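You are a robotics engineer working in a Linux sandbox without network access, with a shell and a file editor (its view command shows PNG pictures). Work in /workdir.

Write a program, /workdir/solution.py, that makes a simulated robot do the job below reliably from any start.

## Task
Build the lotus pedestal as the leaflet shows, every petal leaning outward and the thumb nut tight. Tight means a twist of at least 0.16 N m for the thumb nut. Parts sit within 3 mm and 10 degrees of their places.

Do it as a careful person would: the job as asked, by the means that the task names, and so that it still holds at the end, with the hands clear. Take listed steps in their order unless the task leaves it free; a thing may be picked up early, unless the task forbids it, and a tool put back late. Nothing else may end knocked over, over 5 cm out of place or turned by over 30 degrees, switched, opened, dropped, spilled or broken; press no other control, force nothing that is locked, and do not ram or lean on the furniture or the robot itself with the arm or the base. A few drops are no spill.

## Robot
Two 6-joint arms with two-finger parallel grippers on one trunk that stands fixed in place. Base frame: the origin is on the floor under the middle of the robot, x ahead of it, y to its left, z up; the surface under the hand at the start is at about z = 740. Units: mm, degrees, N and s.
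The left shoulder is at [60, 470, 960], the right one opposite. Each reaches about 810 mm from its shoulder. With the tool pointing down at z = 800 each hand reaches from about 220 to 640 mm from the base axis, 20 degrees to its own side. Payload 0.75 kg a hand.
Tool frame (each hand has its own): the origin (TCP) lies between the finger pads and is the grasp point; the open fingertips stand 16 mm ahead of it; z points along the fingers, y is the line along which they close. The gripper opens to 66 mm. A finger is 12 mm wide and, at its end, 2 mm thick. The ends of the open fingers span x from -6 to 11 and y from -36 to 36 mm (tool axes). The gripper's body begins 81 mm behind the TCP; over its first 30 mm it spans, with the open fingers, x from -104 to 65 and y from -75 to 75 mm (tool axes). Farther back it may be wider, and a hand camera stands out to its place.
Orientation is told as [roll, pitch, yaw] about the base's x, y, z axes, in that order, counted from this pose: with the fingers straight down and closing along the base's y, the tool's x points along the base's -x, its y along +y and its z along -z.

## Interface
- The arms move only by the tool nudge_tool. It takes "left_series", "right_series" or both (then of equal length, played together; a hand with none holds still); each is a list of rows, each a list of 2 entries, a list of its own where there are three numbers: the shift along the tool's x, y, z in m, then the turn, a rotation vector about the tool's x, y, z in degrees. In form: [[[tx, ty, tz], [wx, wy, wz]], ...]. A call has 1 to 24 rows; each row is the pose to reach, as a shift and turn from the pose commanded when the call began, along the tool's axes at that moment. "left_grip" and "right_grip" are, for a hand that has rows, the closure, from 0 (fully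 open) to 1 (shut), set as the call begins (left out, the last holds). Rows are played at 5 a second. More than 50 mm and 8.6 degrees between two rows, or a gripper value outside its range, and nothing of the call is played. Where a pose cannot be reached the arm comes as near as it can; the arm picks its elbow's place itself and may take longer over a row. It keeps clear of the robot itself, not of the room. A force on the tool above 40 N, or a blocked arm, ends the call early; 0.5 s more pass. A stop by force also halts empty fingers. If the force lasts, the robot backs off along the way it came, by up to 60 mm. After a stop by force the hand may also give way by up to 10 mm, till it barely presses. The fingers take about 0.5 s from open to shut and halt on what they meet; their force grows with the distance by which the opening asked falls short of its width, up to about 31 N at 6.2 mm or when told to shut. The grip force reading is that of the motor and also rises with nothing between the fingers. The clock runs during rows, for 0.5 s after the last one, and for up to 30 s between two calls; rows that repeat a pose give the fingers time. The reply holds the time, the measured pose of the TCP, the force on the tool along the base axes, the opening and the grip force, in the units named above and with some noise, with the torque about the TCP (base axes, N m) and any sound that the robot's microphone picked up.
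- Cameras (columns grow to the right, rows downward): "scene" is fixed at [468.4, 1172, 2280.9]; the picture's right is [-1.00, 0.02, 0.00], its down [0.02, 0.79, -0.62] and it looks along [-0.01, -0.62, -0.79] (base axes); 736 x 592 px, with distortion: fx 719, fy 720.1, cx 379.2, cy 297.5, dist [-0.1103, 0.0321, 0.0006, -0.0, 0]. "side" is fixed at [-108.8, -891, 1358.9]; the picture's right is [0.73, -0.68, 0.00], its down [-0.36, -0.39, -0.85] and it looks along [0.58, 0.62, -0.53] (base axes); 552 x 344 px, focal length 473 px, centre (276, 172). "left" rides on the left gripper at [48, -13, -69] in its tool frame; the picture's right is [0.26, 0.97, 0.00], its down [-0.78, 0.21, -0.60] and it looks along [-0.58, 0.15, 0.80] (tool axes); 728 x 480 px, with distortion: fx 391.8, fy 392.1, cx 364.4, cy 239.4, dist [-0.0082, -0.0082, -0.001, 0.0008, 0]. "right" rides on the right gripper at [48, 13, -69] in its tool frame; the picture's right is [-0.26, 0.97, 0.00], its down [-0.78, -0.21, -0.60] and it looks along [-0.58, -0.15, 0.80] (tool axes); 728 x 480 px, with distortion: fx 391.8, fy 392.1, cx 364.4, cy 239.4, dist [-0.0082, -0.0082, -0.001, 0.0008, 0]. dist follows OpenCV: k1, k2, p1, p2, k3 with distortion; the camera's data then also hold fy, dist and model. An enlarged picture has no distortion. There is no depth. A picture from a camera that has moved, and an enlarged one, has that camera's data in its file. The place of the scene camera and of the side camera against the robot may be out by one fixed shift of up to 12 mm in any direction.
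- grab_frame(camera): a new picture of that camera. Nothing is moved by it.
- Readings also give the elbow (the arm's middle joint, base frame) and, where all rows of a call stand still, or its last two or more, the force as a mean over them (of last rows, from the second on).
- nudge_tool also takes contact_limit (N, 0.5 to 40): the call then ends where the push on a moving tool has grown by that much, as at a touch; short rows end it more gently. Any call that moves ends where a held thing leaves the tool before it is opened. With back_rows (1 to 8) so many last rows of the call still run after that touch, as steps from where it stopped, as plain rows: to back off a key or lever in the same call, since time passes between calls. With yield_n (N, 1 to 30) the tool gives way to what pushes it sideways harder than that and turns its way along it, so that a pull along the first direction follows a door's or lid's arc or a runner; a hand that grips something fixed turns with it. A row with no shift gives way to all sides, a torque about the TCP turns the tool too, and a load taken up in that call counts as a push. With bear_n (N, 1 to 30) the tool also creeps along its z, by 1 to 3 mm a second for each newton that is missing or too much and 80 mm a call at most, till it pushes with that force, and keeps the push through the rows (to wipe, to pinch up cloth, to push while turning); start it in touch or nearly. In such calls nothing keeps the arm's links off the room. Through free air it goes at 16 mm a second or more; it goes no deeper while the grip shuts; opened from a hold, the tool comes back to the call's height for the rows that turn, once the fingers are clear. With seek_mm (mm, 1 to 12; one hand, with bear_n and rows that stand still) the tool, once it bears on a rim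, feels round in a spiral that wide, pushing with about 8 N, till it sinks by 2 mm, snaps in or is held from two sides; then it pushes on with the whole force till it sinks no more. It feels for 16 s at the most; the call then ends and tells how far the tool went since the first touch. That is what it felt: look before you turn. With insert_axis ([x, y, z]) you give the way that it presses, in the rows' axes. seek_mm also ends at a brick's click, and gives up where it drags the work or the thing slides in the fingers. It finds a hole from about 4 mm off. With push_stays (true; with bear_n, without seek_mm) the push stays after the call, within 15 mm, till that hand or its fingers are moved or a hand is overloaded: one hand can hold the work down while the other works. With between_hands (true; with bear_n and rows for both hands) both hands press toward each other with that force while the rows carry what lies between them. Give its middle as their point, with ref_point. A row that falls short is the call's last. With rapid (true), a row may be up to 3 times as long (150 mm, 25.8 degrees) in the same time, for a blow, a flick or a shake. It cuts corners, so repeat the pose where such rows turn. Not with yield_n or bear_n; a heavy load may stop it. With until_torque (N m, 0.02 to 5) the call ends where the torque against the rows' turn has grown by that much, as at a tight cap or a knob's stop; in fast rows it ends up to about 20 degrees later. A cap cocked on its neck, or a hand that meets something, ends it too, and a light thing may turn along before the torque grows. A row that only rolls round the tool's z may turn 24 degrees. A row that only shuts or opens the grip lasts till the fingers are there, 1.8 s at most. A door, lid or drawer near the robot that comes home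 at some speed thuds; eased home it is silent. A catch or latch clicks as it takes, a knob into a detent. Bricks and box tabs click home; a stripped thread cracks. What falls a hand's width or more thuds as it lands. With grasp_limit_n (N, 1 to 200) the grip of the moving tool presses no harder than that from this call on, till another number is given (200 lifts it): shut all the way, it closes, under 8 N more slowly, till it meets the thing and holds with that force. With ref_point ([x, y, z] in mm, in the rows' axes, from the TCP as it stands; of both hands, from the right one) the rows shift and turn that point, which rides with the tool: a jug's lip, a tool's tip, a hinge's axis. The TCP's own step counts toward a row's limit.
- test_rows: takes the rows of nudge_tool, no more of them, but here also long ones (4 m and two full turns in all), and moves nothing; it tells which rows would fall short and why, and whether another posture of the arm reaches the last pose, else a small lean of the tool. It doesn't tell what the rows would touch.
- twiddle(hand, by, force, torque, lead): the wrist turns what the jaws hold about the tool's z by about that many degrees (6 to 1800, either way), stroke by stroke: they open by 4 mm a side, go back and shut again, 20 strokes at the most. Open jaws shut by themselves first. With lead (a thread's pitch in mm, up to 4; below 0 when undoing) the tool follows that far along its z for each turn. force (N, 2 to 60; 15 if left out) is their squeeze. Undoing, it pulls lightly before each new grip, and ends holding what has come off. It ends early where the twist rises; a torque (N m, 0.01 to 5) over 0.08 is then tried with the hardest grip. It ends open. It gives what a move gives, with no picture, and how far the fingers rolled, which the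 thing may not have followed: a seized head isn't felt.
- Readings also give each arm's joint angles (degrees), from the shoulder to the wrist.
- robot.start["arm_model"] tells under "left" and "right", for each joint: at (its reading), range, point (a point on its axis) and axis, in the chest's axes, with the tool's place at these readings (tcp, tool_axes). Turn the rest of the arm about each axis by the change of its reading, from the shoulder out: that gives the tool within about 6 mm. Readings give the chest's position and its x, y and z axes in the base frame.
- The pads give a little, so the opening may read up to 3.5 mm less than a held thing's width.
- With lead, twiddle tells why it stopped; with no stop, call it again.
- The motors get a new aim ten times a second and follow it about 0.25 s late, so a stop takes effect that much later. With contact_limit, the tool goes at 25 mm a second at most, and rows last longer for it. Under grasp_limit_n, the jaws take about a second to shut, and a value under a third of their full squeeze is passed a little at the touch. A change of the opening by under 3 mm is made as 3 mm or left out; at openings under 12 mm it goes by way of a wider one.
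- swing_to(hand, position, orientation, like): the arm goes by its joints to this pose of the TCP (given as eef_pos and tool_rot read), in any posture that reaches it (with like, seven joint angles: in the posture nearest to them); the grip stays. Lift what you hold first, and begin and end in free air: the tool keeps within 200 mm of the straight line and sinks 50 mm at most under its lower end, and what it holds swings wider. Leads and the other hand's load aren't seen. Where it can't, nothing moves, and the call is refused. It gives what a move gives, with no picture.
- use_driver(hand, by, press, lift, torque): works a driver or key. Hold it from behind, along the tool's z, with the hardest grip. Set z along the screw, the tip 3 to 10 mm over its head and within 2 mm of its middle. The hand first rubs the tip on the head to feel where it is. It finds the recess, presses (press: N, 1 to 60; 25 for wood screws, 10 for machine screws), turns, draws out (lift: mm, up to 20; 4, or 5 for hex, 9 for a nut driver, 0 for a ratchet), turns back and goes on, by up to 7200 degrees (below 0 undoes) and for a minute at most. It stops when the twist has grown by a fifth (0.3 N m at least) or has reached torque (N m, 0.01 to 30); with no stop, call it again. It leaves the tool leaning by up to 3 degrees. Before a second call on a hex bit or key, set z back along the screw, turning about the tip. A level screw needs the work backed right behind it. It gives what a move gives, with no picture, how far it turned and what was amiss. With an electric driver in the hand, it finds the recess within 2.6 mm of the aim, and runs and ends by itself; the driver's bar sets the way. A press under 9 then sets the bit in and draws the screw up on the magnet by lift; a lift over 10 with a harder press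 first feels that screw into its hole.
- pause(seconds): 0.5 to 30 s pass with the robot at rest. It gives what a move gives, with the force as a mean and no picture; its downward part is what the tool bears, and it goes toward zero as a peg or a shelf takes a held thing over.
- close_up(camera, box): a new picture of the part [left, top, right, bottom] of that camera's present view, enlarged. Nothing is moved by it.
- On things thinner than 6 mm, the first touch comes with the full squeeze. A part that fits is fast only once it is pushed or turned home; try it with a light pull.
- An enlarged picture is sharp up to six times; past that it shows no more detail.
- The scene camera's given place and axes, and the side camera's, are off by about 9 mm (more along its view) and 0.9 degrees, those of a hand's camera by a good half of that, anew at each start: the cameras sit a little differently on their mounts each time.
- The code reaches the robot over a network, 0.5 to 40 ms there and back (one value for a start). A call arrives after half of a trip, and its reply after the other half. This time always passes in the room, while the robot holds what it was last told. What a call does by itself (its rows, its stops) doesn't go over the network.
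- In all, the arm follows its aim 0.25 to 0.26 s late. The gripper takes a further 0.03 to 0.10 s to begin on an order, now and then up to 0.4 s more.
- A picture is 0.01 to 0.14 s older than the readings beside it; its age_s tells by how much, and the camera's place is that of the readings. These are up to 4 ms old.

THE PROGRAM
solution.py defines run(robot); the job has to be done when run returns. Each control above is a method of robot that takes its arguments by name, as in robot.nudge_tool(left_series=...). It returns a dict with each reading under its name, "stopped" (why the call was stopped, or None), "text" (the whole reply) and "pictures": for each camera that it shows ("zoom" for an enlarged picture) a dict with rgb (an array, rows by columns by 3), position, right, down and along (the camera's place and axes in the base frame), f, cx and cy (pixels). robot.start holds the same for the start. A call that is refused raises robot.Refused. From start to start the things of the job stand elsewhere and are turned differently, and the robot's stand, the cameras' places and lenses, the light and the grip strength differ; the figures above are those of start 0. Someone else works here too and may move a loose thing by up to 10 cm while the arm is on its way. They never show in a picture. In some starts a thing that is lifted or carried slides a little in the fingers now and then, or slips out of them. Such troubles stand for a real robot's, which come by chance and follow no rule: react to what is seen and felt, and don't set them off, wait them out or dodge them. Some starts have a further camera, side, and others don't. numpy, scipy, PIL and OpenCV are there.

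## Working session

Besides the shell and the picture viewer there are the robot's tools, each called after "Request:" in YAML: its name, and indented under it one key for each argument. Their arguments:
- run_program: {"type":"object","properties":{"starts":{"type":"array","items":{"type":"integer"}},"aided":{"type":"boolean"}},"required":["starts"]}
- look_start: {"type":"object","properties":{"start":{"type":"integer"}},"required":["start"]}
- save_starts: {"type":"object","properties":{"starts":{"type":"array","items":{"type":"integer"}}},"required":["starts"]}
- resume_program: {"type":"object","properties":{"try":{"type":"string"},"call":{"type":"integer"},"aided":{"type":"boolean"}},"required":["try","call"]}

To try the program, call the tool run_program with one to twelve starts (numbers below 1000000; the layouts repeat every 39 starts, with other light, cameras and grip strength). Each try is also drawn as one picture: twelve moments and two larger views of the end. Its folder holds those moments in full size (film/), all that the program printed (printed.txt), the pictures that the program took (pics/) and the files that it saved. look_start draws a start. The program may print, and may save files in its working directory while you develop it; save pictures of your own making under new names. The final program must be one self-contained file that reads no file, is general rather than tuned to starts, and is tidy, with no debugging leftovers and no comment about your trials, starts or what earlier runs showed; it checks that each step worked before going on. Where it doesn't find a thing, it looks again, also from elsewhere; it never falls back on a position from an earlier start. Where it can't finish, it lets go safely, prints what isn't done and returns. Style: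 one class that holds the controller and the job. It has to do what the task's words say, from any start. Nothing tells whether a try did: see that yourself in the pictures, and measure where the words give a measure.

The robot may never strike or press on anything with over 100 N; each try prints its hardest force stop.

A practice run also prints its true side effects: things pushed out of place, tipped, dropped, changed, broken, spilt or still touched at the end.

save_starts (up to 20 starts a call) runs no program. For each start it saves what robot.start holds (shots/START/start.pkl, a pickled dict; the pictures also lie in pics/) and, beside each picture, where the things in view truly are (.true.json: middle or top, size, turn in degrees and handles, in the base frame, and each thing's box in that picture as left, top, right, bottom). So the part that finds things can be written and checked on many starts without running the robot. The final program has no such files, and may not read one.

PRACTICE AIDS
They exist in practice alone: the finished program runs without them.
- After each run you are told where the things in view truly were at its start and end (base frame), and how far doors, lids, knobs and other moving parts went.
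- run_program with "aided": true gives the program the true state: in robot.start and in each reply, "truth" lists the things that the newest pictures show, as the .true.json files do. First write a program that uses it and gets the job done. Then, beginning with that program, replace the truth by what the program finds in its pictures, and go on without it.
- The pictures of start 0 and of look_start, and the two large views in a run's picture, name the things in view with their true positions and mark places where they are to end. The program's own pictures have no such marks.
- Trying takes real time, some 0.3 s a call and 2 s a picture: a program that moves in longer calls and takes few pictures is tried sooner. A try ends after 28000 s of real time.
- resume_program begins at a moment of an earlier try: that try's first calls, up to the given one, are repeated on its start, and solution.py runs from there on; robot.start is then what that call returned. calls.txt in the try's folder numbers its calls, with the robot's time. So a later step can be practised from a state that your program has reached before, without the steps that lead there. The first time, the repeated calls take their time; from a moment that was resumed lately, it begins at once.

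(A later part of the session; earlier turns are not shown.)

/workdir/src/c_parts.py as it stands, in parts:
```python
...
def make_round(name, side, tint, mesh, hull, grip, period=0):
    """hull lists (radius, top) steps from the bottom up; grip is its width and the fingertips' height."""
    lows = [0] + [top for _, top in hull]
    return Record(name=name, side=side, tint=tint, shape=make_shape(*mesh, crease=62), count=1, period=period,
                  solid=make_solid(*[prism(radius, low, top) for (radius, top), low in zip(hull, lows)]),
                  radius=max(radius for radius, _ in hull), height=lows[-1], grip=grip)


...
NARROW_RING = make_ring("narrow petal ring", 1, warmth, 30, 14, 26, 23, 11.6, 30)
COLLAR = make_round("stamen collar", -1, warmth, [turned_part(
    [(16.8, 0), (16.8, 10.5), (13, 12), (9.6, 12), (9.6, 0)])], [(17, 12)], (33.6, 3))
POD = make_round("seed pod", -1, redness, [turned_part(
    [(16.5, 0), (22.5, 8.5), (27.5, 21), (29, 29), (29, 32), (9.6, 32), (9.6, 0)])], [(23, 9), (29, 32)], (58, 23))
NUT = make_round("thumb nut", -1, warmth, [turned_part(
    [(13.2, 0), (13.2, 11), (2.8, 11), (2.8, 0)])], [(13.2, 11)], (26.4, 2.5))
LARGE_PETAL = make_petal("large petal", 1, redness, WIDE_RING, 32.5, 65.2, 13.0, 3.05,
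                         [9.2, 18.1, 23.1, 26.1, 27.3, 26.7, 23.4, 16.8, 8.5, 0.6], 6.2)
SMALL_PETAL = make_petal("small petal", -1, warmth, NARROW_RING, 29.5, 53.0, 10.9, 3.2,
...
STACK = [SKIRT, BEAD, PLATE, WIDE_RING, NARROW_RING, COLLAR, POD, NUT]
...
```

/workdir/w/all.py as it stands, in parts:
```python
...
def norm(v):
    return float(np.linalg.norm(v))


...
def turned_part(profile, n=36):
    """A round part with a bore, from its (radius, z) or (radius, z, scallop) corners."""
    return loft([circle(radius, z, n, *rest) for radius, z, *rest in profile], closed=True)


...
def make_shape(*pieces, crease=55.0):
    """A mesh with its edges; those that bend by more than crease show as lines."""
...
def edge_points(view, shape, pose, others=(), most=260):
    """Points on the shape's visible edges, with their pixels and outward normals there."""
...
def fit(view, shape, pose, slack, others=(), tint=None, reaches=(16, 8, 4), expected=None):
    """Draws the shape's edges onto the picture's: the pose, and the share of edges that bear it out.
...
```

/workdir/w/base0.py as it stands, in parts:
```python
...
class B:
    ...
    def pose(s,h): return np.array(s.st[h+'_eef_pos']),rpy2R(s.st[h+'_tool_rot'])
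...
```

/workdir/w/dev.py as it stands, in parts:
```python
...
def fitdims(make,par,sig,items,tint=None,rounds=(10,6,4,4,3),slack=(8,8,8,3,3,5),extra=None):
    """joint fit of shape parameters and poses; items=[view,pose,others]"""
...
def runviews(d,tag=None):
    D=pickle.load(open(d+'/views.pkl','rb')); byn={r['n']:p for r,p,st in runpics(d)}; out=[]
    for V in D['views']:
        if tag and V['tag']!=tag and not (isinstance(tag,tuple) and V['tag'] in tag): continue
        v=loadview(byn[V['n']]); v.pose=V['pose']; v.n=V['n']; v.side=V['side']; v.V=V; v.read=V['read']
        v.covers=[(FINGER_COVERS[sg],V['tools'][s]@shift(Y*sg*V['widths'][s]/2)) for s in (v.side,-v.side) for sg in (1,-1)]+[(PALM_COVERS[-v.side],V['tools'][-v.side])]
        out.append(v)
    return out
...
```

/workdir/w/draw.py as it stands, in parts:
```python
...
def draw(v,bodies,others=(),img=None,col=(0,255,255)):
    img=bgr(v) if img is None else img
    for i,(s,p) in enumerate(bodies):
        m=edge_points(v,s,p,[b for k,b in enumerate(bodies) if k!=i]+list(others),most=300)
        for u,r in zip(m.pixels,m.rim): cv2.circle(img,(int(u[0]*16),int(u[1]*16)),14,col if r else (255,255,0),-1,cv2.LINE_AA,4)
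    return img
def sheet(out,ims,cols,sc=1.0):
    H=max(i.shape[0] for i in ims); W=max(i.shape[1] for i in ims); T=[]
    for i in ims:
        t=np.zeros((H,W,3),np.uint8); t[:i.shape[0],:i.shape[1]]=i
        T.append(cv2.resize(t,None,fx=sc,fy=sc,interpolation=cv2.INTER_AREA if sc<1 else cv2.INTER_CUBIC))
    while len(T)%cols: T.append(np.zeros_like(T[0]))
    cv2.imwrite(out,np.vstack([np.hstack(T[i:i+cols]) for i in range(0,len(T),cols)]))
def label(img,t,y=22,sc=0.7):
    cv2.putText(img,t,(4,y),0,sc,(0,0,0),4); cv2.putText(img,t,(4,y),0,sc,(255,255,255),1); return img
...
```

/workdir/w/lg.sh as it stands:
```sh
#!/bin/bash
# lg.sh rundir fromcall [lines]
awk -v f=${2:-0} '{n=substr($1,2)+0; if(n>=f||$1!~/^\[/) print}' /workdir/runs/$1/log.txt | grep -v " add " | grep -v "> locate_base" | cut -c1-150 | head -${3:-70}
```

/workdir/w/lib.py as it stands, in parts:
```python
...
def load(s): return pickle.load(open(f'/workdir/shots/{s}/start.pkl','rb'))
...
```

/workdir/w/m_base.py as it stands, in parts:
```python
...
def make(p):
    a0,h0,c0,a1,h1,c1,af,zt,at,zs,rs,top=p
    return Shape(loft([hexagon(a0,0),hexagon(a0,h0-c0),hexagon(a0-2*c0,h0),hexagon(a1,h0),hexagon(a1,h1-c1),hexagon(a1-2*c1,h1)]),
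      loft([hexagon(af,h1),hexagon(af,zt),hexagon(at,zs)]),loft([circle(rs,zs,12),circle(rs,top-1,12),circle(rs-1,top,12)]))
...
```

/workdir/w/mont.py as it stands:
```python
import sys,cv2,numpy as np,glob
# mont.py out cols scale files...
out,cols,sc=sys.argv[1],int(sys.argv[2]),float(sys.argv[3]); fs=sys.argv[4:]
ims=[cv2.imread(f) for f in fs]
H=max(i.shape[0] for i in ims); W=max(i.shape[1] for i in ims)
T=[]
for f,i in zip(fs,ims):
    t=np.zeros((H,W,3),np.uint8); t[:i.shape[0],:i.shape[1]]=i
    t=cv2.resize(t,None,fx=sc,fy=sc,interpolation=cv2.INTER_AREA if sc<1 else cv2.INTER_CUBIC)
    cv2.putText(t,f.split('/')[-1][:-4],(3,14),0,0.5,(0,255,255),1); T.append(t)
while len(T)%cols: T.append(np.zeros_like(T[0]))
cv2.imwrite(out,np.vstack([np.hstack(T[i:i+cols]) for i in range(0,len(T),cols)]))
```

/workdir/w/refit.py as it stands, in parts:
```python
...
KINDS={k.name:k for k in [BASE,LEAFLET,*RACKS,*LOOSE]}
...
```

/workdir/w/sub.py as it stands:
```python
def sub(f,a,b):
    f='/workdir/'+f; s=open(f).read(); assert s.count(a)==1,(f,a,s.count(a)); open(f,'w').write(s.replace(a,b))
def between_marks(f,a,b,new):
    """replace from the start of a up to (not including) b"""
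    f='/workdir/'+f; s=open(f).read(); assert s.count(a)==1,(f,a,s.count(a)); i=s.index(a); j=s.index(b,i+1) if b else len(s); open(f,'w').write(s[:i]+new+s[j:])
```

```bash
cd /workdir && bash w/lg.sh 018_start5 185 60; bash w/lg.sh 018_start4 190 100 | grep -v "true_view\|grip " | cut -c1-130
```

```text
[185 344s]  settle right -> 0.63
[186 346s]  lower right -> -2.74
[187 348s]  lower right -> -0.31
[188 349s]  grip right -> 50.20
[189 351s]  > confirm_seated left flower plate [0.0 0.0 78.0 0.0 0.0 48.0]
[190 351s]   true_view view190 -> 0.73
[190 351s] > fetch wide petal ring
[190 351s]  > inspect right wide petal ring@[505.3 -238.1 739.0]
[192 354s]  plan_hub_grasp right -> {width=34 style=(35,0) cost=0.56 opening=48 room=10.00}
[192 354s]  > take right wide petal ring@[504.1 -240.6 739.4] {width=34 style=(35,0) cost=0.56 opening=48 room=10.00}
[197 360s]   settle right -> 0.86
[199 362s]   settle right -> 1.10
[200 363s]   grip right -> 32.50
[202 365s]   measure_load right -> 0.93 [-0.5 -0.1 -0.7 0.0 0.1 0.0]
[202 365s] > put_on_post right
[208 371s]  true_view view207 -> 0.80
[208 371s]  true_view view208 -> 0.00
[208 371s]  measure_load right -> 0.92 [0.9 -0.7 -0.2 -0.0 0.0 -0.1]
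[212 375s]  settle right -> 3.55
[213 377s]  lower right -> -2.29
[214 379s]  lower right -> 0.02
[215 380s]  grip right -> 44.50
[216 381s]  > confirm_seated left wide petal ring [0.0 0.0 95.0 0.0 0.0 120.0]
[217 381s]   true_view view217 -> 0.77
[217 381s] > arrange_base
[219 382s]  > shift_base right [423.4 19.8 740.0 0.0 0.0 9.0]
[221 385s]   true_view view221 -> 0.34
[221 385s]   !! shift_base RuntimeError("the base isn't where it was")
[190 320s]   settle right -> 0.95
[192 323s]   STOPPED nudge_tool stopped in row 5 (right hand): the held thing left the tool; the commanded pose is now the measure
[192 323s]   !! take RuntimeError('the wide petal ring slipped')
[192 323s] > fetch wide petal ring
[192 323s]  > search_for wide petal ring
[192 323s]   > survey right -44.83
[209 346s]  > inspect right wide petal ring@[468.3 -301.6 740.4]
[211 349s]  plan_hub_grasp right -> {width=34 style=(35,0) cost=0.60 opening=48 room=10.00}
[211 349s]  > take right wide petal ring@[469.3 -301.8 741.6] {width=34 style=(35,0) cost=0.60 opening=48 room=10.00}
[214 354s]   settle right -> 0.59
[215 355s]   settle right -> 0.51
[218 358s]   measure_load right -> 0.90 [-0.6 0.0 -1.1 0.1 0.2 0.3]
[218 358s] > put_on_post right
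[224 364s]  measure_load right -> 0.91 [0.1 0.1 0.2 -0.1 0.0 0.0]
[228 368s]  settle right -> 0.89
[229 370s]  lower right -> -2.72
[230 372s]  lower right -> 0.43
[232 374s]  > confirm_seated left wide petal ring [0.0 0.0 95.0 0.0 0.0 -60.0]
[233 374s] > arrange_base
[235 376s]  > shift_base right [384.3 -27.5 740.0 0.0 0.0 61.0]
[238 380s]   settle right -> 0.49
[244 387s] > fetch narrow petal ring
[244 387s]  > inspect left narrow petal ring@[417.8 524.9 741.0]
[246 390s]  plan_hub_grasp left -> {width=28 style=(15,0) cost=0.26 opening=42 room=10.00}
[246 390s]  > take left narrow petal ring@[416.7 526.1 740.5] {width=28 style=(15,0) cost=0.26 opening=42 room=10.00}
[250 395s]   settle left -> 0.97
[251 396s]   settle left -> 0.43
[254 399s]   measure_load left -> 0.79 [0.0 0.2 -0.7 0.1 -0.1 0.2]
[254 399s] > put_on_post left
[261 408s]  measure_load left -> 0.77 [-0.1 -0.7 -0.1 0.3 0.2 0.1]
[265 412s]  settle left -> 1.77
[266 413s]  lower left -> -1.94
[267 415s]  lower left -> -0.76
[269 417s]  > confirm_seated right narrow petal ring [0.0 0.0 123.0 0.0 0.0 -120.0]
[270 417s] > fetch stamen collar
[270 417s]  > inspect right stamen collar@[363.2 -145.0 738.8]
[272 421s]  plan_hub_grasp right -> {width=33.60 style=(15,0) cost=0.17 opening=47.60 room=9.90}
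[272 421s]  > take right stamen collar@[364.8 -144.6 739.7] {width=33.60 style=(15,0) cost=0.17 opening=47.60 room=9.90}
[275 426s]   settle right -> 0.75
[276 428s]   settle right -> 0.94
[279 430s]   measure_load right -> 0.61 [-0.1 -0.0 1.0 -0.8 -0.0 -0.7]
[279 430s] > put_on_post right
[285 437s]  measure_load right -> 0.29 [0.0 0.0 0.0 0.0 0.0 0.0]
[285 437s]  !! put_on_post RuntimeError("the stamen collar isn't seen in the jaws")
[285 437s] > put_on_post right
[291 440s]  measure_load right -> 0.56 [-0.6 0.0 1.1 -1.9 1.7 0.6]
[293 442s]  settle right -> 0.42
[294 444s]  lower right -> -1.91
[295 445s]  lower right -> 0.59
[297 447s]  > confirm_seated left stamen collar [0.0 0.0 149.0 0.0 0.0 -96.0]
[298 447s] > fetch seed pod
[298 447s]  > inspect right seed pod@[436.0 -419.1 741.5]
[300 451s]  plan_hub_grasp right -> {width=58 style=(15,0) cost=0.16 opening=66 room=10.00}
[300 451s]  > take right seed pod@[436.0 -419.6 741.6] {width=58 style=(15,0) cost=0.16 opening=66 room=10.00}
[304 456s]   settle right -> 1.05
[306 457s]   settle right -> 1.74
[309 460s]   measure_load right -> 0.59 [0.9 -0.1 -2.1 -0.6 2.3 -2.4]
[309 460s] > put_on_post right
[315 466s]  measure_load right -> 0.61 [-0.7 0.1 1.4 0.3 -2.4 0.2]
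[317 468s]  settle right -> 0.32
[318 470s]  lower right -> -1.60
[319 471s]  lower right -> 0.97
[321 473s]  > confirm_seated left seed pod [0.0 0.0 161.0 0.0 0.0 -60.0]
[322 473s] > fetch thumb nut
[322 473s]  > inspect right thumb nut@[344.2 -217.7 743.7]
[324 476s]  plan_hub_grasp right -> {width=26.40 style=(0,0) cost=0.00 opening=40.40 room=10.00}
[324 476s]  > take right thumb nut@[343.7 -217.8 743.9] {width=26.40 style=(0,0) cost=0.00 opening=40.40 room=10.00}
[328 480s]   settle right -> 0.76
[330 482s]   settle right -> 1.60
[333 484s]   measure_load right -> 0.73 [-1.8 0.1 -2.2 -0.1 -0.1 1.2]
[333 484s] > screw_on right
```

```bash
cd /workdir && ls runs/018_start4/d0*.jpg | tail -32 | tr '\n' ' '; python3 w/mont.py w/a.png 3 0.75 runs/018_start5/d0221.jpg runs/018_start4/d0{254,261,279,284,285,309,314,315,333,338,339}.jpg
```

```text
runs/018_start4/d0237.jpg runs/018_start4/d0244.jpg runs/018_start4/d0246.jpg runs/018_start4/d0248.jpg runs/018_start4/d0254.jpg runs/018_start4/d0256.jpg runs/018_start4/d0260.jpg runs/018_start4/d0261.jpg runs/018_start4/d0270.jpg runs/018_start4/d0272.jpg runs/018_start4/d0274.jpg runs/018_start4/d0279.jpg runs/018_start4/d0281.jpg runs/018_start4/d0284.jpg runs/018_start4/d0285.jpg runs/018_start4/d0287.jpg runs/018_start4/d0290.jpg runs/018_start4/d0291.jpg runs/018_start4/d0298.jpg runs/018_start4/d0300.jpg runs/018_start4/d0302.jpg runs/018_start4/d0309.jpg runs/018_start4/d0311.jpg runs/018_start4/d0314.jpg runs/018_start4/d0315.jpg runs/018_start4/d0322.jpg runs/018_start4/d0324.jpg runs/018_start4/d0326.jpg runs/018_start4/d0333.jpg runs/018_start4/d0335.jpg runs/018_start4/d0338.jpg runs/018_start4/d0339.jpg 
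```

View /workdir/w/a.png

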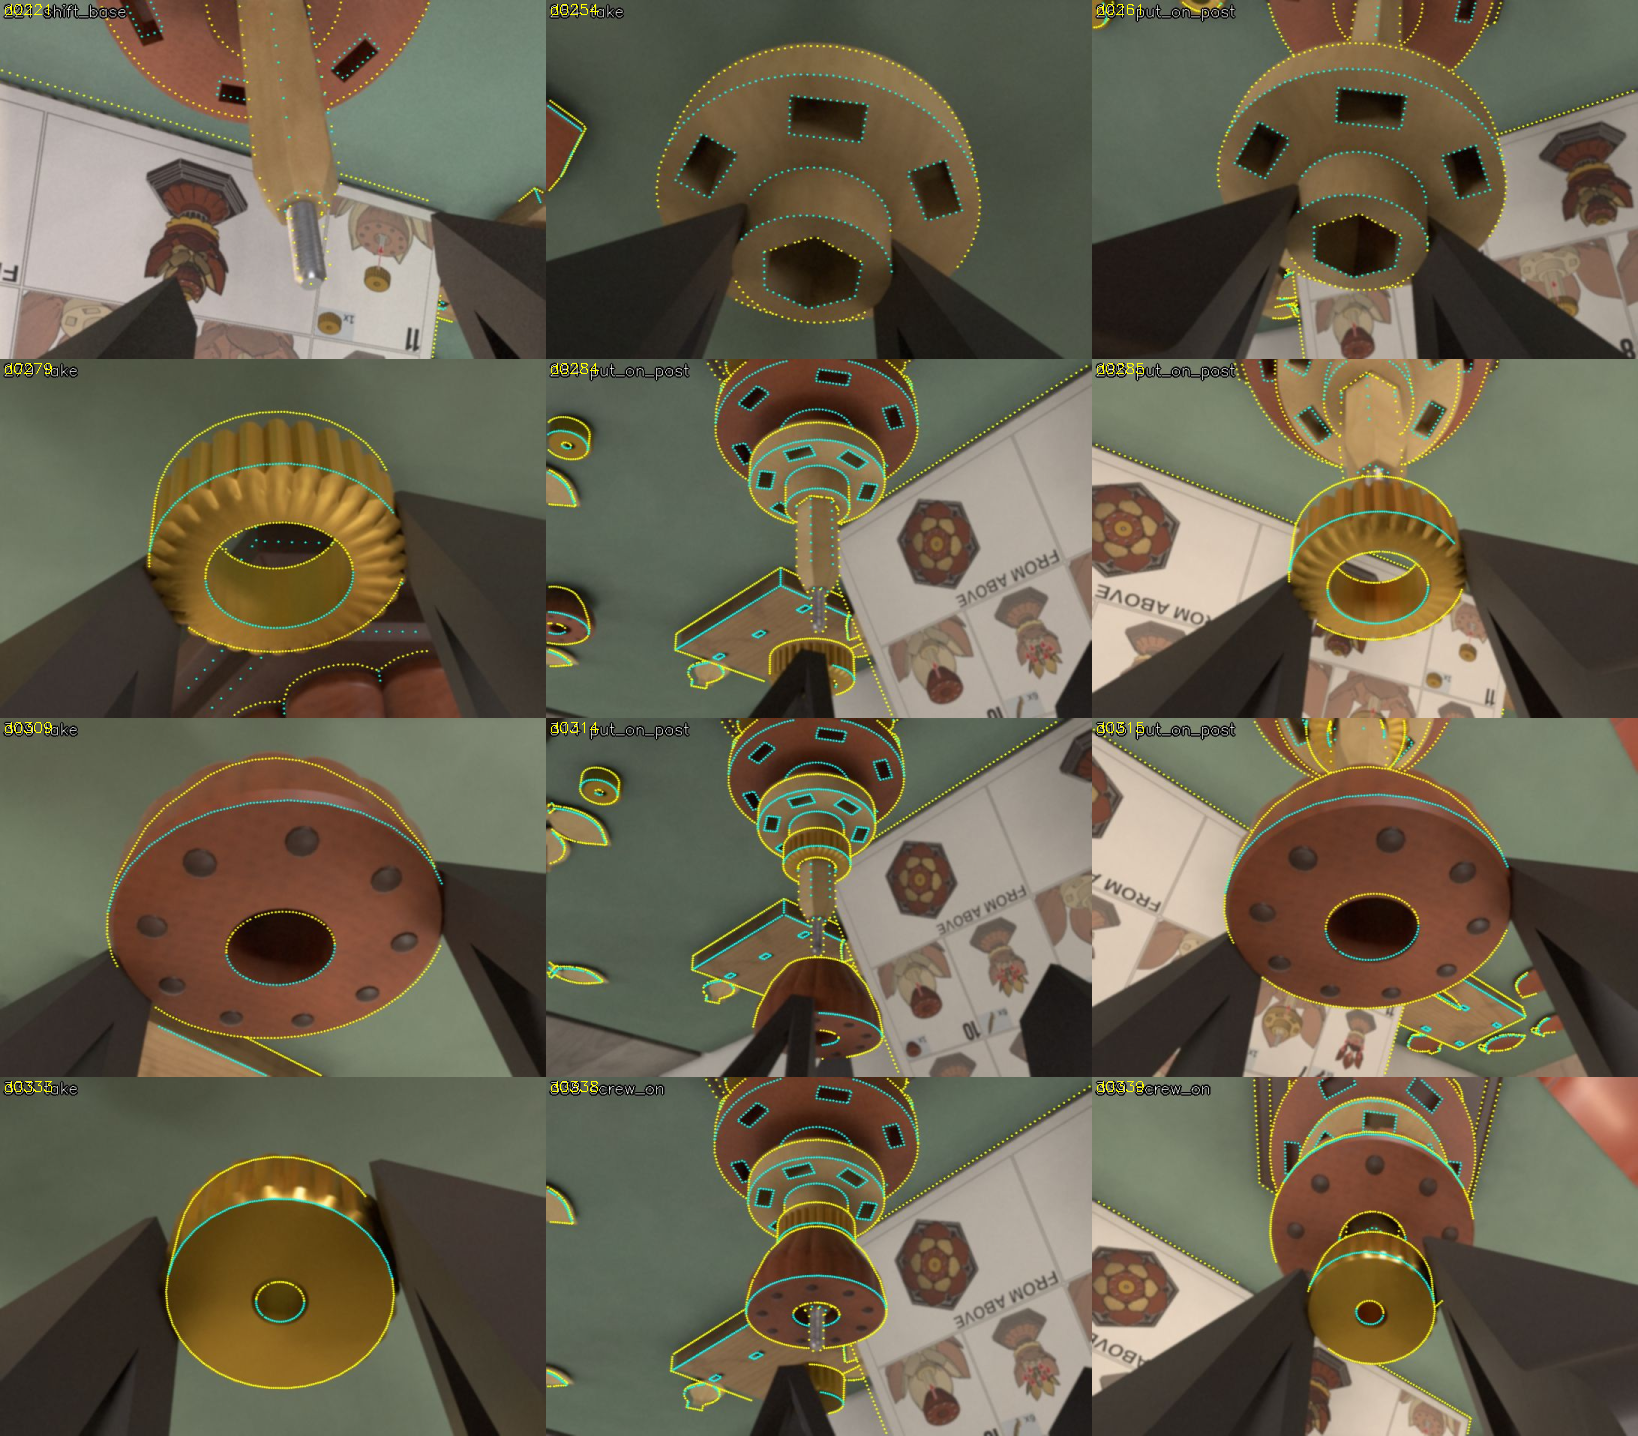

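```bash
cd /workdir && cat w/refit.py | head -40; python3 w/mont.py w/a.png 2 1.0 runs/018_start4/pics/$(ls runs/018_start4/pics | grep png | tail -11 | head -1) runs/018_start4/d0298.jpg runs/018_start4/d0322.jpg runs/018_start4/d0326.jpg
```

```text
exec(open('/workdir/w/dev.py').read())
KINDS={k.name:k for k in [BASE,LEAFLET,*RACKS,*LOOSE]}
def items_of(dirs,name,maxdist=230,tags=None,minshare=0.4):
    out=[]
    for d in dirs:
        for v in runviews(d):
            W=v.V.get('world')
            if not W or (tags and v.V['tag'] not in tags): continue
            v.pose=v.V['true_pose']
            bodies=[(n,p) for n,p,s in W['things']]+[(l[0],v.V['tools'][s]@l[1]) for s,l in W['loads'].items()]
            for i,(n,p) in enumerate(bodies):
                if n!=name or norm(p[:3,3]-v.pose[:3,3])>maxdist: continue
                oth=[(KINDS[m].shape,q) for k,(m,q) in enumerate(bodies) if k!=i and norm(q[:3,3]-v.pose[:3,3])<400]
                m=edge_points(v,KINDS[n].shape,p,oth)
                if m.share>minshare and m.length>500: out.append([v,p,oth])
    return out
def arcs(radius,z,depth,n=72):
    a=wrap(np.arange(n)*360/n,30)/15
    r=radius*(1-depth*(0.7*a**2+0.3*a**4)); t=np.arange(n)*2*np.pi/n
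    return np.c_[r*np.cos(t),r*np.sin(t),np.full(n,z)]
def ring_mesh(p,yaw):
    R,h,rh,H,af,rs,w,d,z0,r0=p
    body=loft([circle(r0,0),circle(R,z0),circle(R,h),circle(rh,h),circle(rh,H),hexagon(af,H,36),hexagon(af,0,36)],closed=True)
    return make_shape(body,*[mouth(carry(turn(Z*(yaw+60*k)),rectangle(d,w,h+0.02)+X*rs)) for k in range(6)],crease=62)
def petal_mesh(p,tenon):
    lean,length,offset,keel,z0,hol,flk,sw,sd,th,tw,td,ch,rim=p[:14]; hw=p[14:24]; ks=np.r_[p[24:28],1,p[28:32],0]
    stations=np.array([-0.02,0.1,0.2,0.31,0.42,0.54,0.66,0.78,0.89,1.0])*length
    depths=rim+keel*ks
    blade=shift(Z*z0)@turn(Y*lean)@shift([offset,0,stations[4]]); rings=[]
    for z,width,depth in zip(stations-stations[4],hw,depths):
        hollow,flank=hol*(depth-rim)-rim,depth-flk*(depth-rim)
        rings.append(carry(blade,[[-rim,width,z],[hollow,0,z],[-rim,-width,z],[rim,-width,z],[flank,-width/2,z],[depth,0,z],[flank,width/2,z],[rim,width,z]]))
    return make_shape(loft(rings),block(sd,sw,(0,z0)),loft([rectangle(td-2*ch,tw-2*ch,-th),rectangle(td,tw,-th+2*ch),rectangle(td,tw,0)]))
def petal_mesh(p):
    lean,length,offset,z0,flk,sw,sd,th,tw,td,ch,cz,bow,rim0,rim1,keel=p[:16]; hw=p[16:26]; ks=np.r_[p[26:30],1,p[30:34],0]
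    s=np.array([-0.02,0.1,0.2,0.31,0.42,0.54,0.66,0.78,0.89,1.0]); stations=s*length
    blade=shift(Z*z0)@turn(Y*lean)@shift([offset,0,stations[4]]); rings=[]
    for t,z,width,k in zip(s,stations-stations[4],hw,ks):
        rim=rim0+(rim1-rim0)*t**2; b=-bow*(t-0.42)**2*3; d=keel*k
        hollow,flank=0.35*d-rim,rim+d*(1-flk)
```

View /workdir/w/a.png

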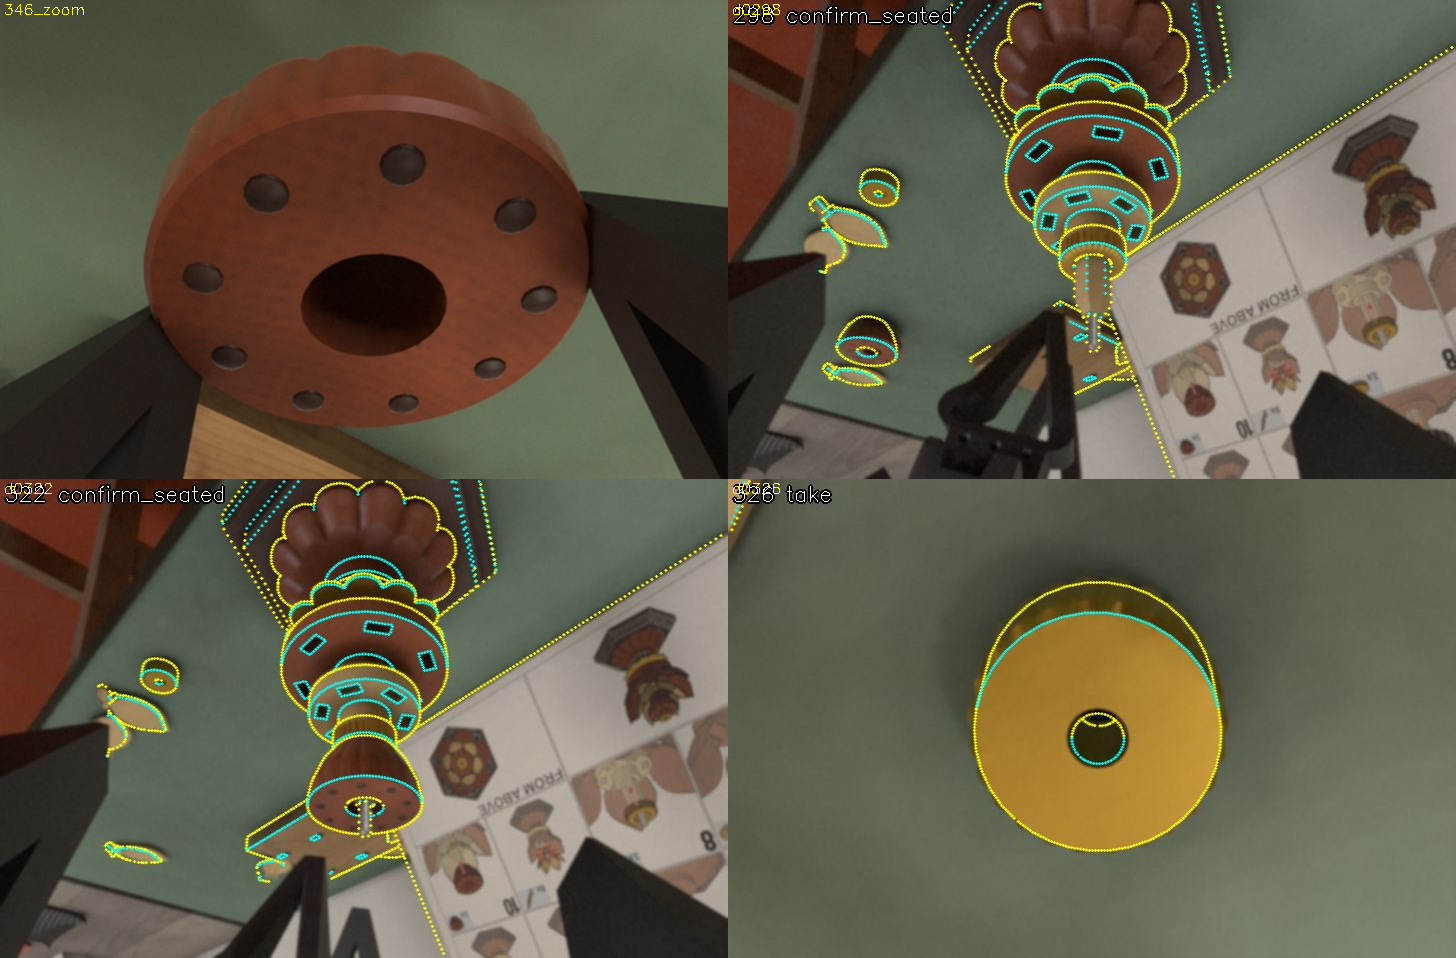

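```bash
cd /workdir && grep -n "grip right" runs/018_start4/log.txt | tail -6; cat > w/t.py <<'EOF'
exec(open('/workdir/w/refit.py').read())
dirs=['/workdir/runs/018_start%d'%k for k in (4,0,1,5)]
def go(name,make,par,sig,extra=None,maxdist=330):
    items=[]
    for d in dirs:
        for v in runviews(d):
            W=v.V.get('world')
            if not W: continue
            v.pose=v.V['true_pose']
            bodies=[(n,p) for n,p,s in W['things']]+[(l[0],v.V['tools'][s]@l[1]) for s,l in W['loads'].items()]
            for i,(n,p) in enumerate(bodies):
                if n!=name or norm(p[:3,3]-v.pose[:3,3])>maxdist: continue
                oth=[(KINDS[m].shape,q) for k,(m,q) in enumerate(bodies) if k!=i and norm(q[:3,3]-p[:3,3])<200]
                m=edge_points(v,KINDS[n].shape,p,oth)
                if m.share>0.4 and m.length>350: items.append([v,p,oth])
    items=sorted(items,key=lambda it:norm(it[1][:3,3]-it[0].pose[:3,3])/it[0].f)[:12]
    p,s,sup=fitdims(make,par,sig,items,None,slack=(4,4,4,1.5,1.5,30),extra=extra)
    print(name,p,s,sup,[ (it[0].n,round(it[1][2,3],1)) for it in items])
    S=make(p); return [label(draw(it[0],[(S,it[1])],it[2]),str(it[0].n)) for it in items[:4]]
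ims=[]
ims+=go('thumb nut',lambda p:make_shape(turned_part([(p[1],0),(p[0],p[3]),(p[0],p[2]-p[3]),(p[1],p[2]),(p[4],p[2]),(p[4],0)]),crease=40),[14,13.2,11,1,2.9],[1,1,1,.7,.3],extra=lambda p:np.array([(p[0]-14)/0.2]))
ims+=go('stamen collar',lambda p:make_shape(turned_part([(p[0],0),(p[1],p[2]),(p[1],p[3]),(p[4],p[5]),(p[6],12),(p[7],12),(p[7],0)]),crease=62),[15,16.8,2,9,15.5,11.2,13,9.6],[1,.3,1,1,1,.7,1,.3])
ims+=go('seed pod',lambda p:make_shape(turned_part([(p[0],0),(p[1],8),(p[2],16),(p[3],24),(p[4],p[5]),(p[6],32),(p[7],32),(p[7],0)]),crease=30),[16.5,22.3,26,28,29,30.5,28,9.6],[1,1,1,1,.3,1,1,.3])
sheet('/workdir/w/a.png',ims,4,0.6)
EOF
python3 w/t.py
```

```text
170:[242 385s]   grip right -> 35.60
199:[277 429s]   grip right -> 32.20
215:[296 446s]  grip right -> 44.30
226:[307 459s]   grip right -> 56.20
236:[320 472s]  grip right -> 66.10
247:[331 483s]   grip right -> 26.50
thumb nut [13.85 13.06 12.19  2.06  3.3 ] [0.14 0.13 0.16 0.13 0.04] [0.83 0.79 0.83 0.73] [(333, np.float64(793.4)), (326, np.float64(742.7)), (339, np.float64(960.5)), (272, np.float64(742.8))]
stamen collar [15.   16.92  2.04 10.95 15.5  11.2  13.    9.64] [1.   0.07 0.05 0.03 1.   0.7  1.   0.04] [0.68 0.73 0.68 0.68 0.83 0.93] [(279, np.float64(789.5)), (274, np.float64(741.1)), (285, np.float64(961.6)), (291, np.float64(961.2)), (272, np.float64(737.9)), (149, np.float64(736.2))]
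seed pod [16.85 21.52 27.   26.92 28.95 30.76 28.01  9.55] [0.33 0.34 0.16 0.16 0.14 0.04 0.14 0.05] [0.78 0.75 0.82 0.66 0.64 0.78 0.83] [(309, np.float64(793.2)), (302, np.float64(743.2)), (315, np.float64(960.1)), (339, np.float64(901.7)), (314, np.float64(958.8)), (300, np.float64(744.7)), (160, np.float64(743.6))]
```

View /workdir/w/a.png

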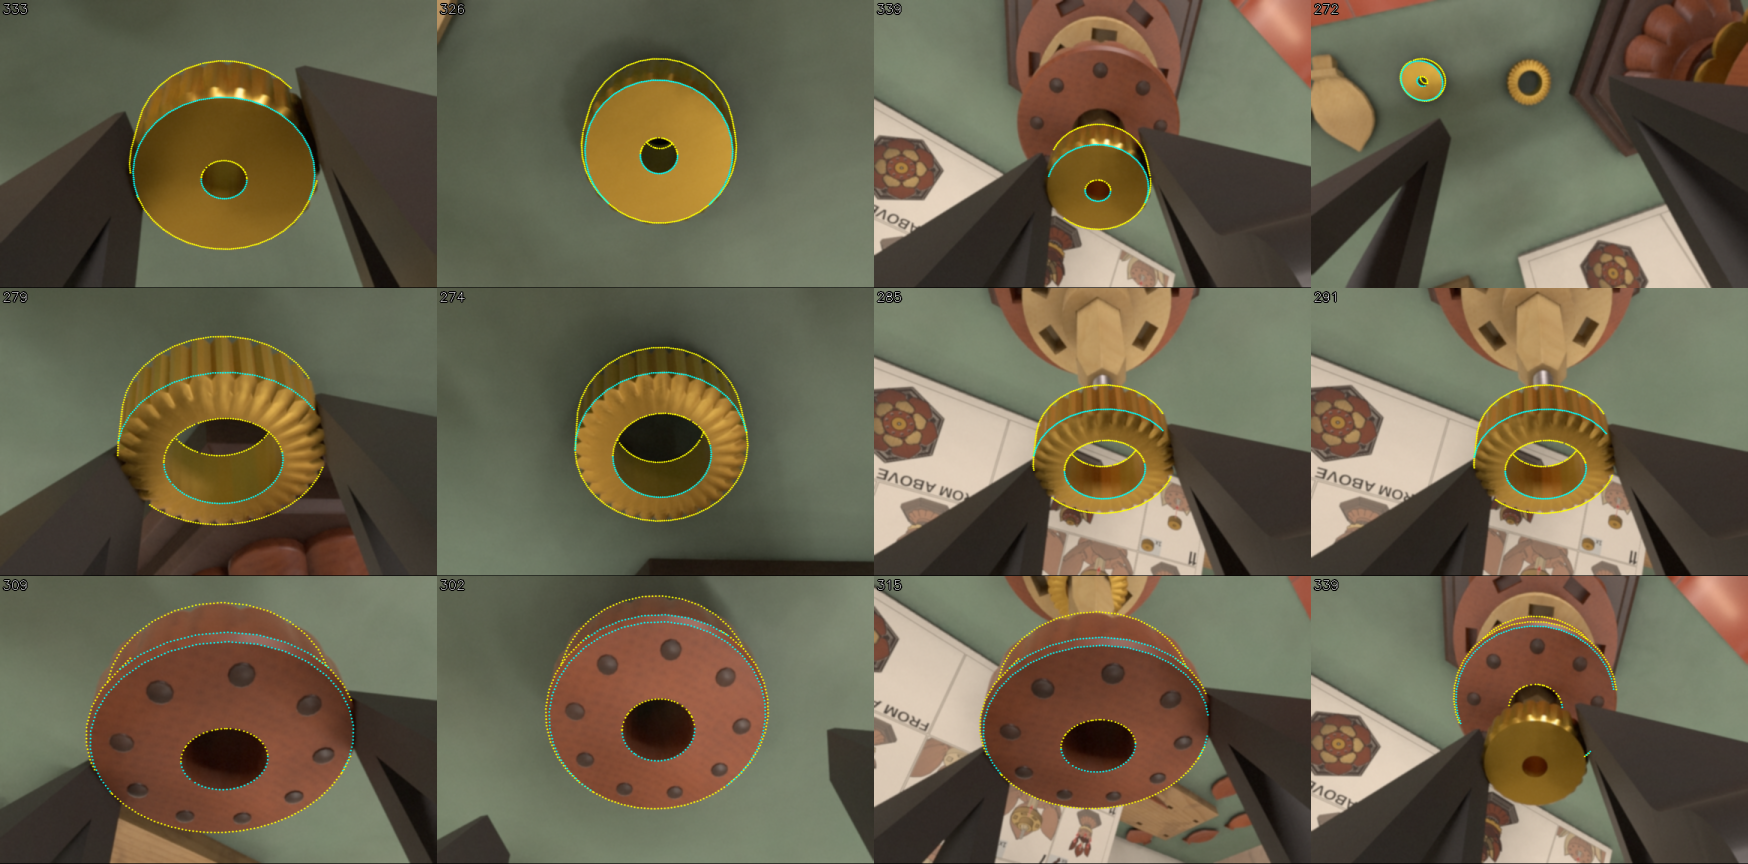

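```bash
cd /workdir && cat > /tmp/e3.py <<'EOF'
exec(open('/workdir/w/sub.py').read())
between_marks('src/c_parts.py','COLLAR = make_round','LARGE_PETAL = ','''COLLAR = make_round("stamen collar", -1, warmth, [turned_part(
    [(15, 0), (16.9, 2), (16.9, 10), (15.8, 11.3), (13, 12), (9.6, 12), (9.6, 0)])], [(17, 12)], (33.8, 3))
POD = make_round("seed pod", -1, redness, [turned_part(
    [(16.8, 0), (22.5, 8), (26.8, 16), (28.2, 24), (29, 30.8), (28, 32), (9.6, 32), (9.6, 0)])],
    [(23, 9), (29, 32)], (58, 22))
NUT = make_round("thumb nut", -1, warmth, [turned_part(
    [(13.1, 0), (14, 1.6), (14, 10.4), (13.1, 12), (3.3, 12), (3.3, 0)])], [(14, 12)], (28, 2.5))
''')
sub('src/c_parts.py','shape=make_shape(*mesh, crease=62)','shape=make_shape(*mesh, crease=48)')
EOF
python3 /tmp/e3.py; cat > w/t.py <<'EOF'
exec(open('/workdir/w/refit.py').read())
dirs=['/workdir/runs/018_start%d'%k for k in (4,0,1,5)]
VS=[v for d in dirs for v in runviews(d) if v.V.get('world')]
for kind in STACK:
    res=[]
    for v in VS:
        W=v.V['world']; v.pose=v.V['true_pose']
        bodies=[(n,p) for n,p,s in W['things']]+[(l[0],v.V['tools'][s]@l[1]) for s,l in W['loads'].items()]
        for i,(n,p) in enumerate(bodies):
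            if n!=kind.name or norm(p[:3,3]-v.pose[:3,3])>260 or len(res)>25: continue
            oth=[(KINDS[m].shape,q) for k,(m,q) in enumerate(bodies) if k!=i and norm(q[:3,3]-p[:3,3])<200]
            m=edge_points(v,kind.shape,p,oth)
            if m.share>0.4 and m.length>350:
                r=[]
                for cr in (48,62):
                    S=make_shape((kind.shape.points,kind.shape.faces),crease=cr)
                    r+=[fit(v,S,p,[3,3,3,3,3,5],oth,t).support for t in (kind.tint,None)]
                res.append(r)
    print(kind.name,len(res),np.mean(res,0),np.min(res,0))
EOF
python3 w/t.py
python3 - <<'EOF'
import pickle,numpy as np
np.set_printoptions(precision=1,suppress=True,linewidth=150)
L=pickle.load(open('/workdir/runs/018_start1/log.pkl','rb'))
for e in L:
    if 488<=e['n']<=494 or 519<=e['n']<=525: print(e['n'],e['call'],e['kw'],e.get('left_eef_pos'),e.get('left_tool_rot'),e.get('left_ft_force'),e.get('left_width'))
EOF
```

```text
petal skirt 8 [0.78 0.82 0.82 0.87] [0.6  0.74 0.64 0.81]
ribbed bead 26 [0.64 0.75 0.64 0.75] [0.05 0.05 0.05 0.05]
flower plate 16 [0.82 0.83 0.82 0.83] [0.75 0.76 0.75 0.76]
wide petal ring 26 [0.87 0.87 0.86 0.87] [0.78 0.63 0.37 0.37]
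narrow petal ring 6 [0.85 0.85 0.85 0.86] [0.78 0.79 0.79 0.79]
stamen collar 5 [0.79 0.82 0.79 0.82] [0.78 0.79 0.78 0.79]
seed pod 6 [0.74 0.75 0.84 0.86] [0.63 0.63 0.81 0.81]
thumb nut 5 [0.81 0.82 0.87 0.89] [0.7  0.71 0.79 0.79]
488 grab_frame {'camera': 'left'} None None None None
489 nudge_tool {'left_grip': 1.0, 'left_series': 5} [683.5, 304.7, 787.0] [1.5, 33.9, 147.9] [-8.8, 0.9, 1.6] 0.0
490 nudge_tool {'left_series': 3} [693.4, 295.6, 762.2] [1.4, 33.3, 147.5] [-9.5, 1.6, 1.9] 0.0
491 nudge_tool {'left_series': 4} [698.7, 295.0, 757.2] [1.2, 34.5, 147.7] [-8.8, 1.1, 8.2] 0.0
492 nudge_tool {'left_series': 22} [697.8, 482.8, 750.8] [2.7, 34.0, 147.7] [-10.2, -5.7, 6.0] 0.0
493 nudge_tool {'left_series': 14} [599.8, 515.1, 752.5] [1.9, 34.0, 147.5] [7.0, 2.1, -2.0] 0.0
494 nudge_tool {'left_series': 5} [601.0, 518.9, 807.7] [1.5, 33.8, 147.8] [-1.9, -1.5, -3.3] 0.0
519 grab_frame {'camera': 'left'} None None None None
520 nudge_tool {'left_grip': 1.0, 'left_series': 5} [686.0, 314.5, 791.0] [0.0, 23.4, 148.3] [-10.9, 2.3, 1.3] 0.0
521 nudge_tool {'left_series': 3} [694.8, 308.6, 764.3] [0.3, 23.3, 148.5] [-12.1, 2.4, 2.0] 0.0
522 nudge_tool {'left_series': 4} [697.8, 306.3, 759.0] [-0.1, 24.5, 148.0] [-6.5, 1.7, 6.7] 0.0
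523 nudge_tool {'left_series': 22} [687.9, 503.0, 752.9] [0.9, 23.9, 147.9] [-9.8, -3.6, 2.8] 0.0
524 nudge_tool {'left_series': 12} [609.4, 527.5, 753.3] [1.1, 23.9, 148.0] [8.0, 1.7, -1.8] 0.0
525 nudge_tool {'left_series': 5} [609.3, 528.6, 806.9] [0.8, 23.6, 148.0] [-1.3, -0.7, -3.0] 0.0
```

```bash
cd /workdir && sed -i 's/crease=48/crease=62/' src/c_parts.py && ls runs/011_start*/ | head -20; ls -d runs/01[01]_*; python3 - <<'EOF'
import json,glob
for n in range(39):
    T=json.load(open(sorted(glob.glob(f'/workdir/shots/{n}/pics/*scene.true.json'))[0])); T=T['things'] if isinstance(T,dict) else T
    def m(t): return t.get('middle') or t.get('top')
    print(n,' '.join(f"{t['name'][:1] if 'petal' in t['name'].split()[-1] else t['name'].split()[-1]}({m(t)[0]:.0f},{m(t)[1]:.0f},{m(t)[2]-740:.0f};{t.get('turn',t.get('turned',t.get('yaw',0))):.0f})" for t in T if m(t)[0]>640 ), '| base',[round(x) for x in m(T[0])[:2]])
print(T[0])
EOF
```

```text
runs/011_start0/:
calls.txt
film
film.png
log.pkl
log.txt
pics
printed.txt
solution.py
views.pkl

runs/011_start1/:
calls.txt
film
film.png
log.pkl
log.txt
pics
printed.txt
solution.py
runs/010_start3
runs/010_start36
runs/010_start5
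runs/011_start0
runs/011_start1
runs/011_start2
runs/011_start4
runs/011_start6
runs/011_start7
runs/011_start8
runs/011_start9Traceback (most recent call last):
  File "<stdin>", line 5, in <module>
  File "<stdin>", line 5, in <genexpr>
TypeError: 'NoneType' object is not subscriptable
```

```bash
cd /workdir && python3 - <<'EOF'
import json,glob
T=json.load(open(sorted(glob.glob(f'/workdir/shots/0/pics/*scene.true.json'))[0])); T=T['things'] if isinstance(T,dict) else T
print(T[9])
EOF
```

```text
{'name': 'large petal', 'centre': [727.0, 291.0, 773.0], 'size': [43.0, 55.0, 68.0], 'yaw': 22.0, 'tilt': 5, 'foot_top_z': [737.0, 809.0], 'box': [263, 382, 286, 401]}
```

```bash
cd /workdir && python3 - <<'EOF'
import json,glob
for n in range(39):
    T=json.load(open(sorted(glob.glob(f'/workdir/shots/{n}/pics/*scene.true.json'))[0])); T=T['things'] if isinstance(T,dict) else T
    m=lambda t:t['centre']
    print(n,' '.join(f"{t['name'][:1] if t['name'].endswith('petal') else t['name'].split()[-1]}({m(t)[0]:.0f},{m(t)[1]:.0f},{m(t)[2]-740:.0f};{t['yaw']:.0f})" for t in T if m(t)[0]>665 ), '|',[round(x) for x in m(T[0])[:2]])
EOF
```

```text
0 l(717,190,6;-80) l(727,291,33;22) l(720,379,6;-79) | [421, -49]
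1 l(721,389,6;-83) l(707,307,6;80) | [390, 21]
2  | [400, -90]
3  | [368, 69]
4 l(711,415,6;-100) l(711,288,6;44) s(700,-306,6;-105) | [450, 10]
5 bead(702,596,11;71) l(733,488,6;-88) l(780,369,34;17) s(770,-402,6;77) | [462, 65]
6 bead(769,426,11;175) l(666,575,6;-3) l(757,309,6;90) s(764,-295,6;-52) s(760,-384,6;-138) | [451, 45]
7 l(672,450,6;82) | [363, -12]
8 l(731,327,34;-26) | [450, 60]
9 l(710,323,6;-103) | [403, -37]
10 l(716,354,6;-80) l(720,258,6;63) | [441, -41]
11  | [397, 9]
12  | [400, 10]
13 l(672,444,24;-103) l(702,305,6;31) s(685,-229,6;39) | [450, 10]
14 l(767,427,6;-53) l(755,358,6;96) | [462, -36]
15 l(669,262,6;47) | [400, -90]
16 l(717,432,6;88) s(728,-242,6;-78) | [433, 64]
17 l(769,439,6;98) l(697,316,41;176) s(761,-362,6;-95) | [500, 60]
18  | [361, 46]
19 l(696,538,6;129) l(685,411,24;-140) l(670,332,41;-176) | [450, 60]
20 l(669,251,6;-81) | [355, -95]
21  | [400, -90]
22 s(666,-406,6;176) | [378, -53]
23 s(676,-354,6;103) | [400, -40]
24  | [367, -61]
25  | [400, 10]
26 l(668,286,6;-54) | [387, 8]
27  | [400, 110]
28  | [370, 60]
29 l(696,476,6;2) l(723,258,6;120) l(678,382,24;-144) s(718,-346,6;135) | [450, -40]
30 l(669,286,6;-52) | [400, -90]
31  | [400, 10]
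32  | [350, -90]
33  | [400, 60]
34 s(675,-275,6;-95) | [383, 26]
35 l(710,340,6;176) l(696,570,6;8) s(675,-440,6;-45) | [413, 45]
36 l(702,486,9;-127) l(719,368,6;79) | [427, 26]
37  | [400, 60]
38  | [366, -108]
```

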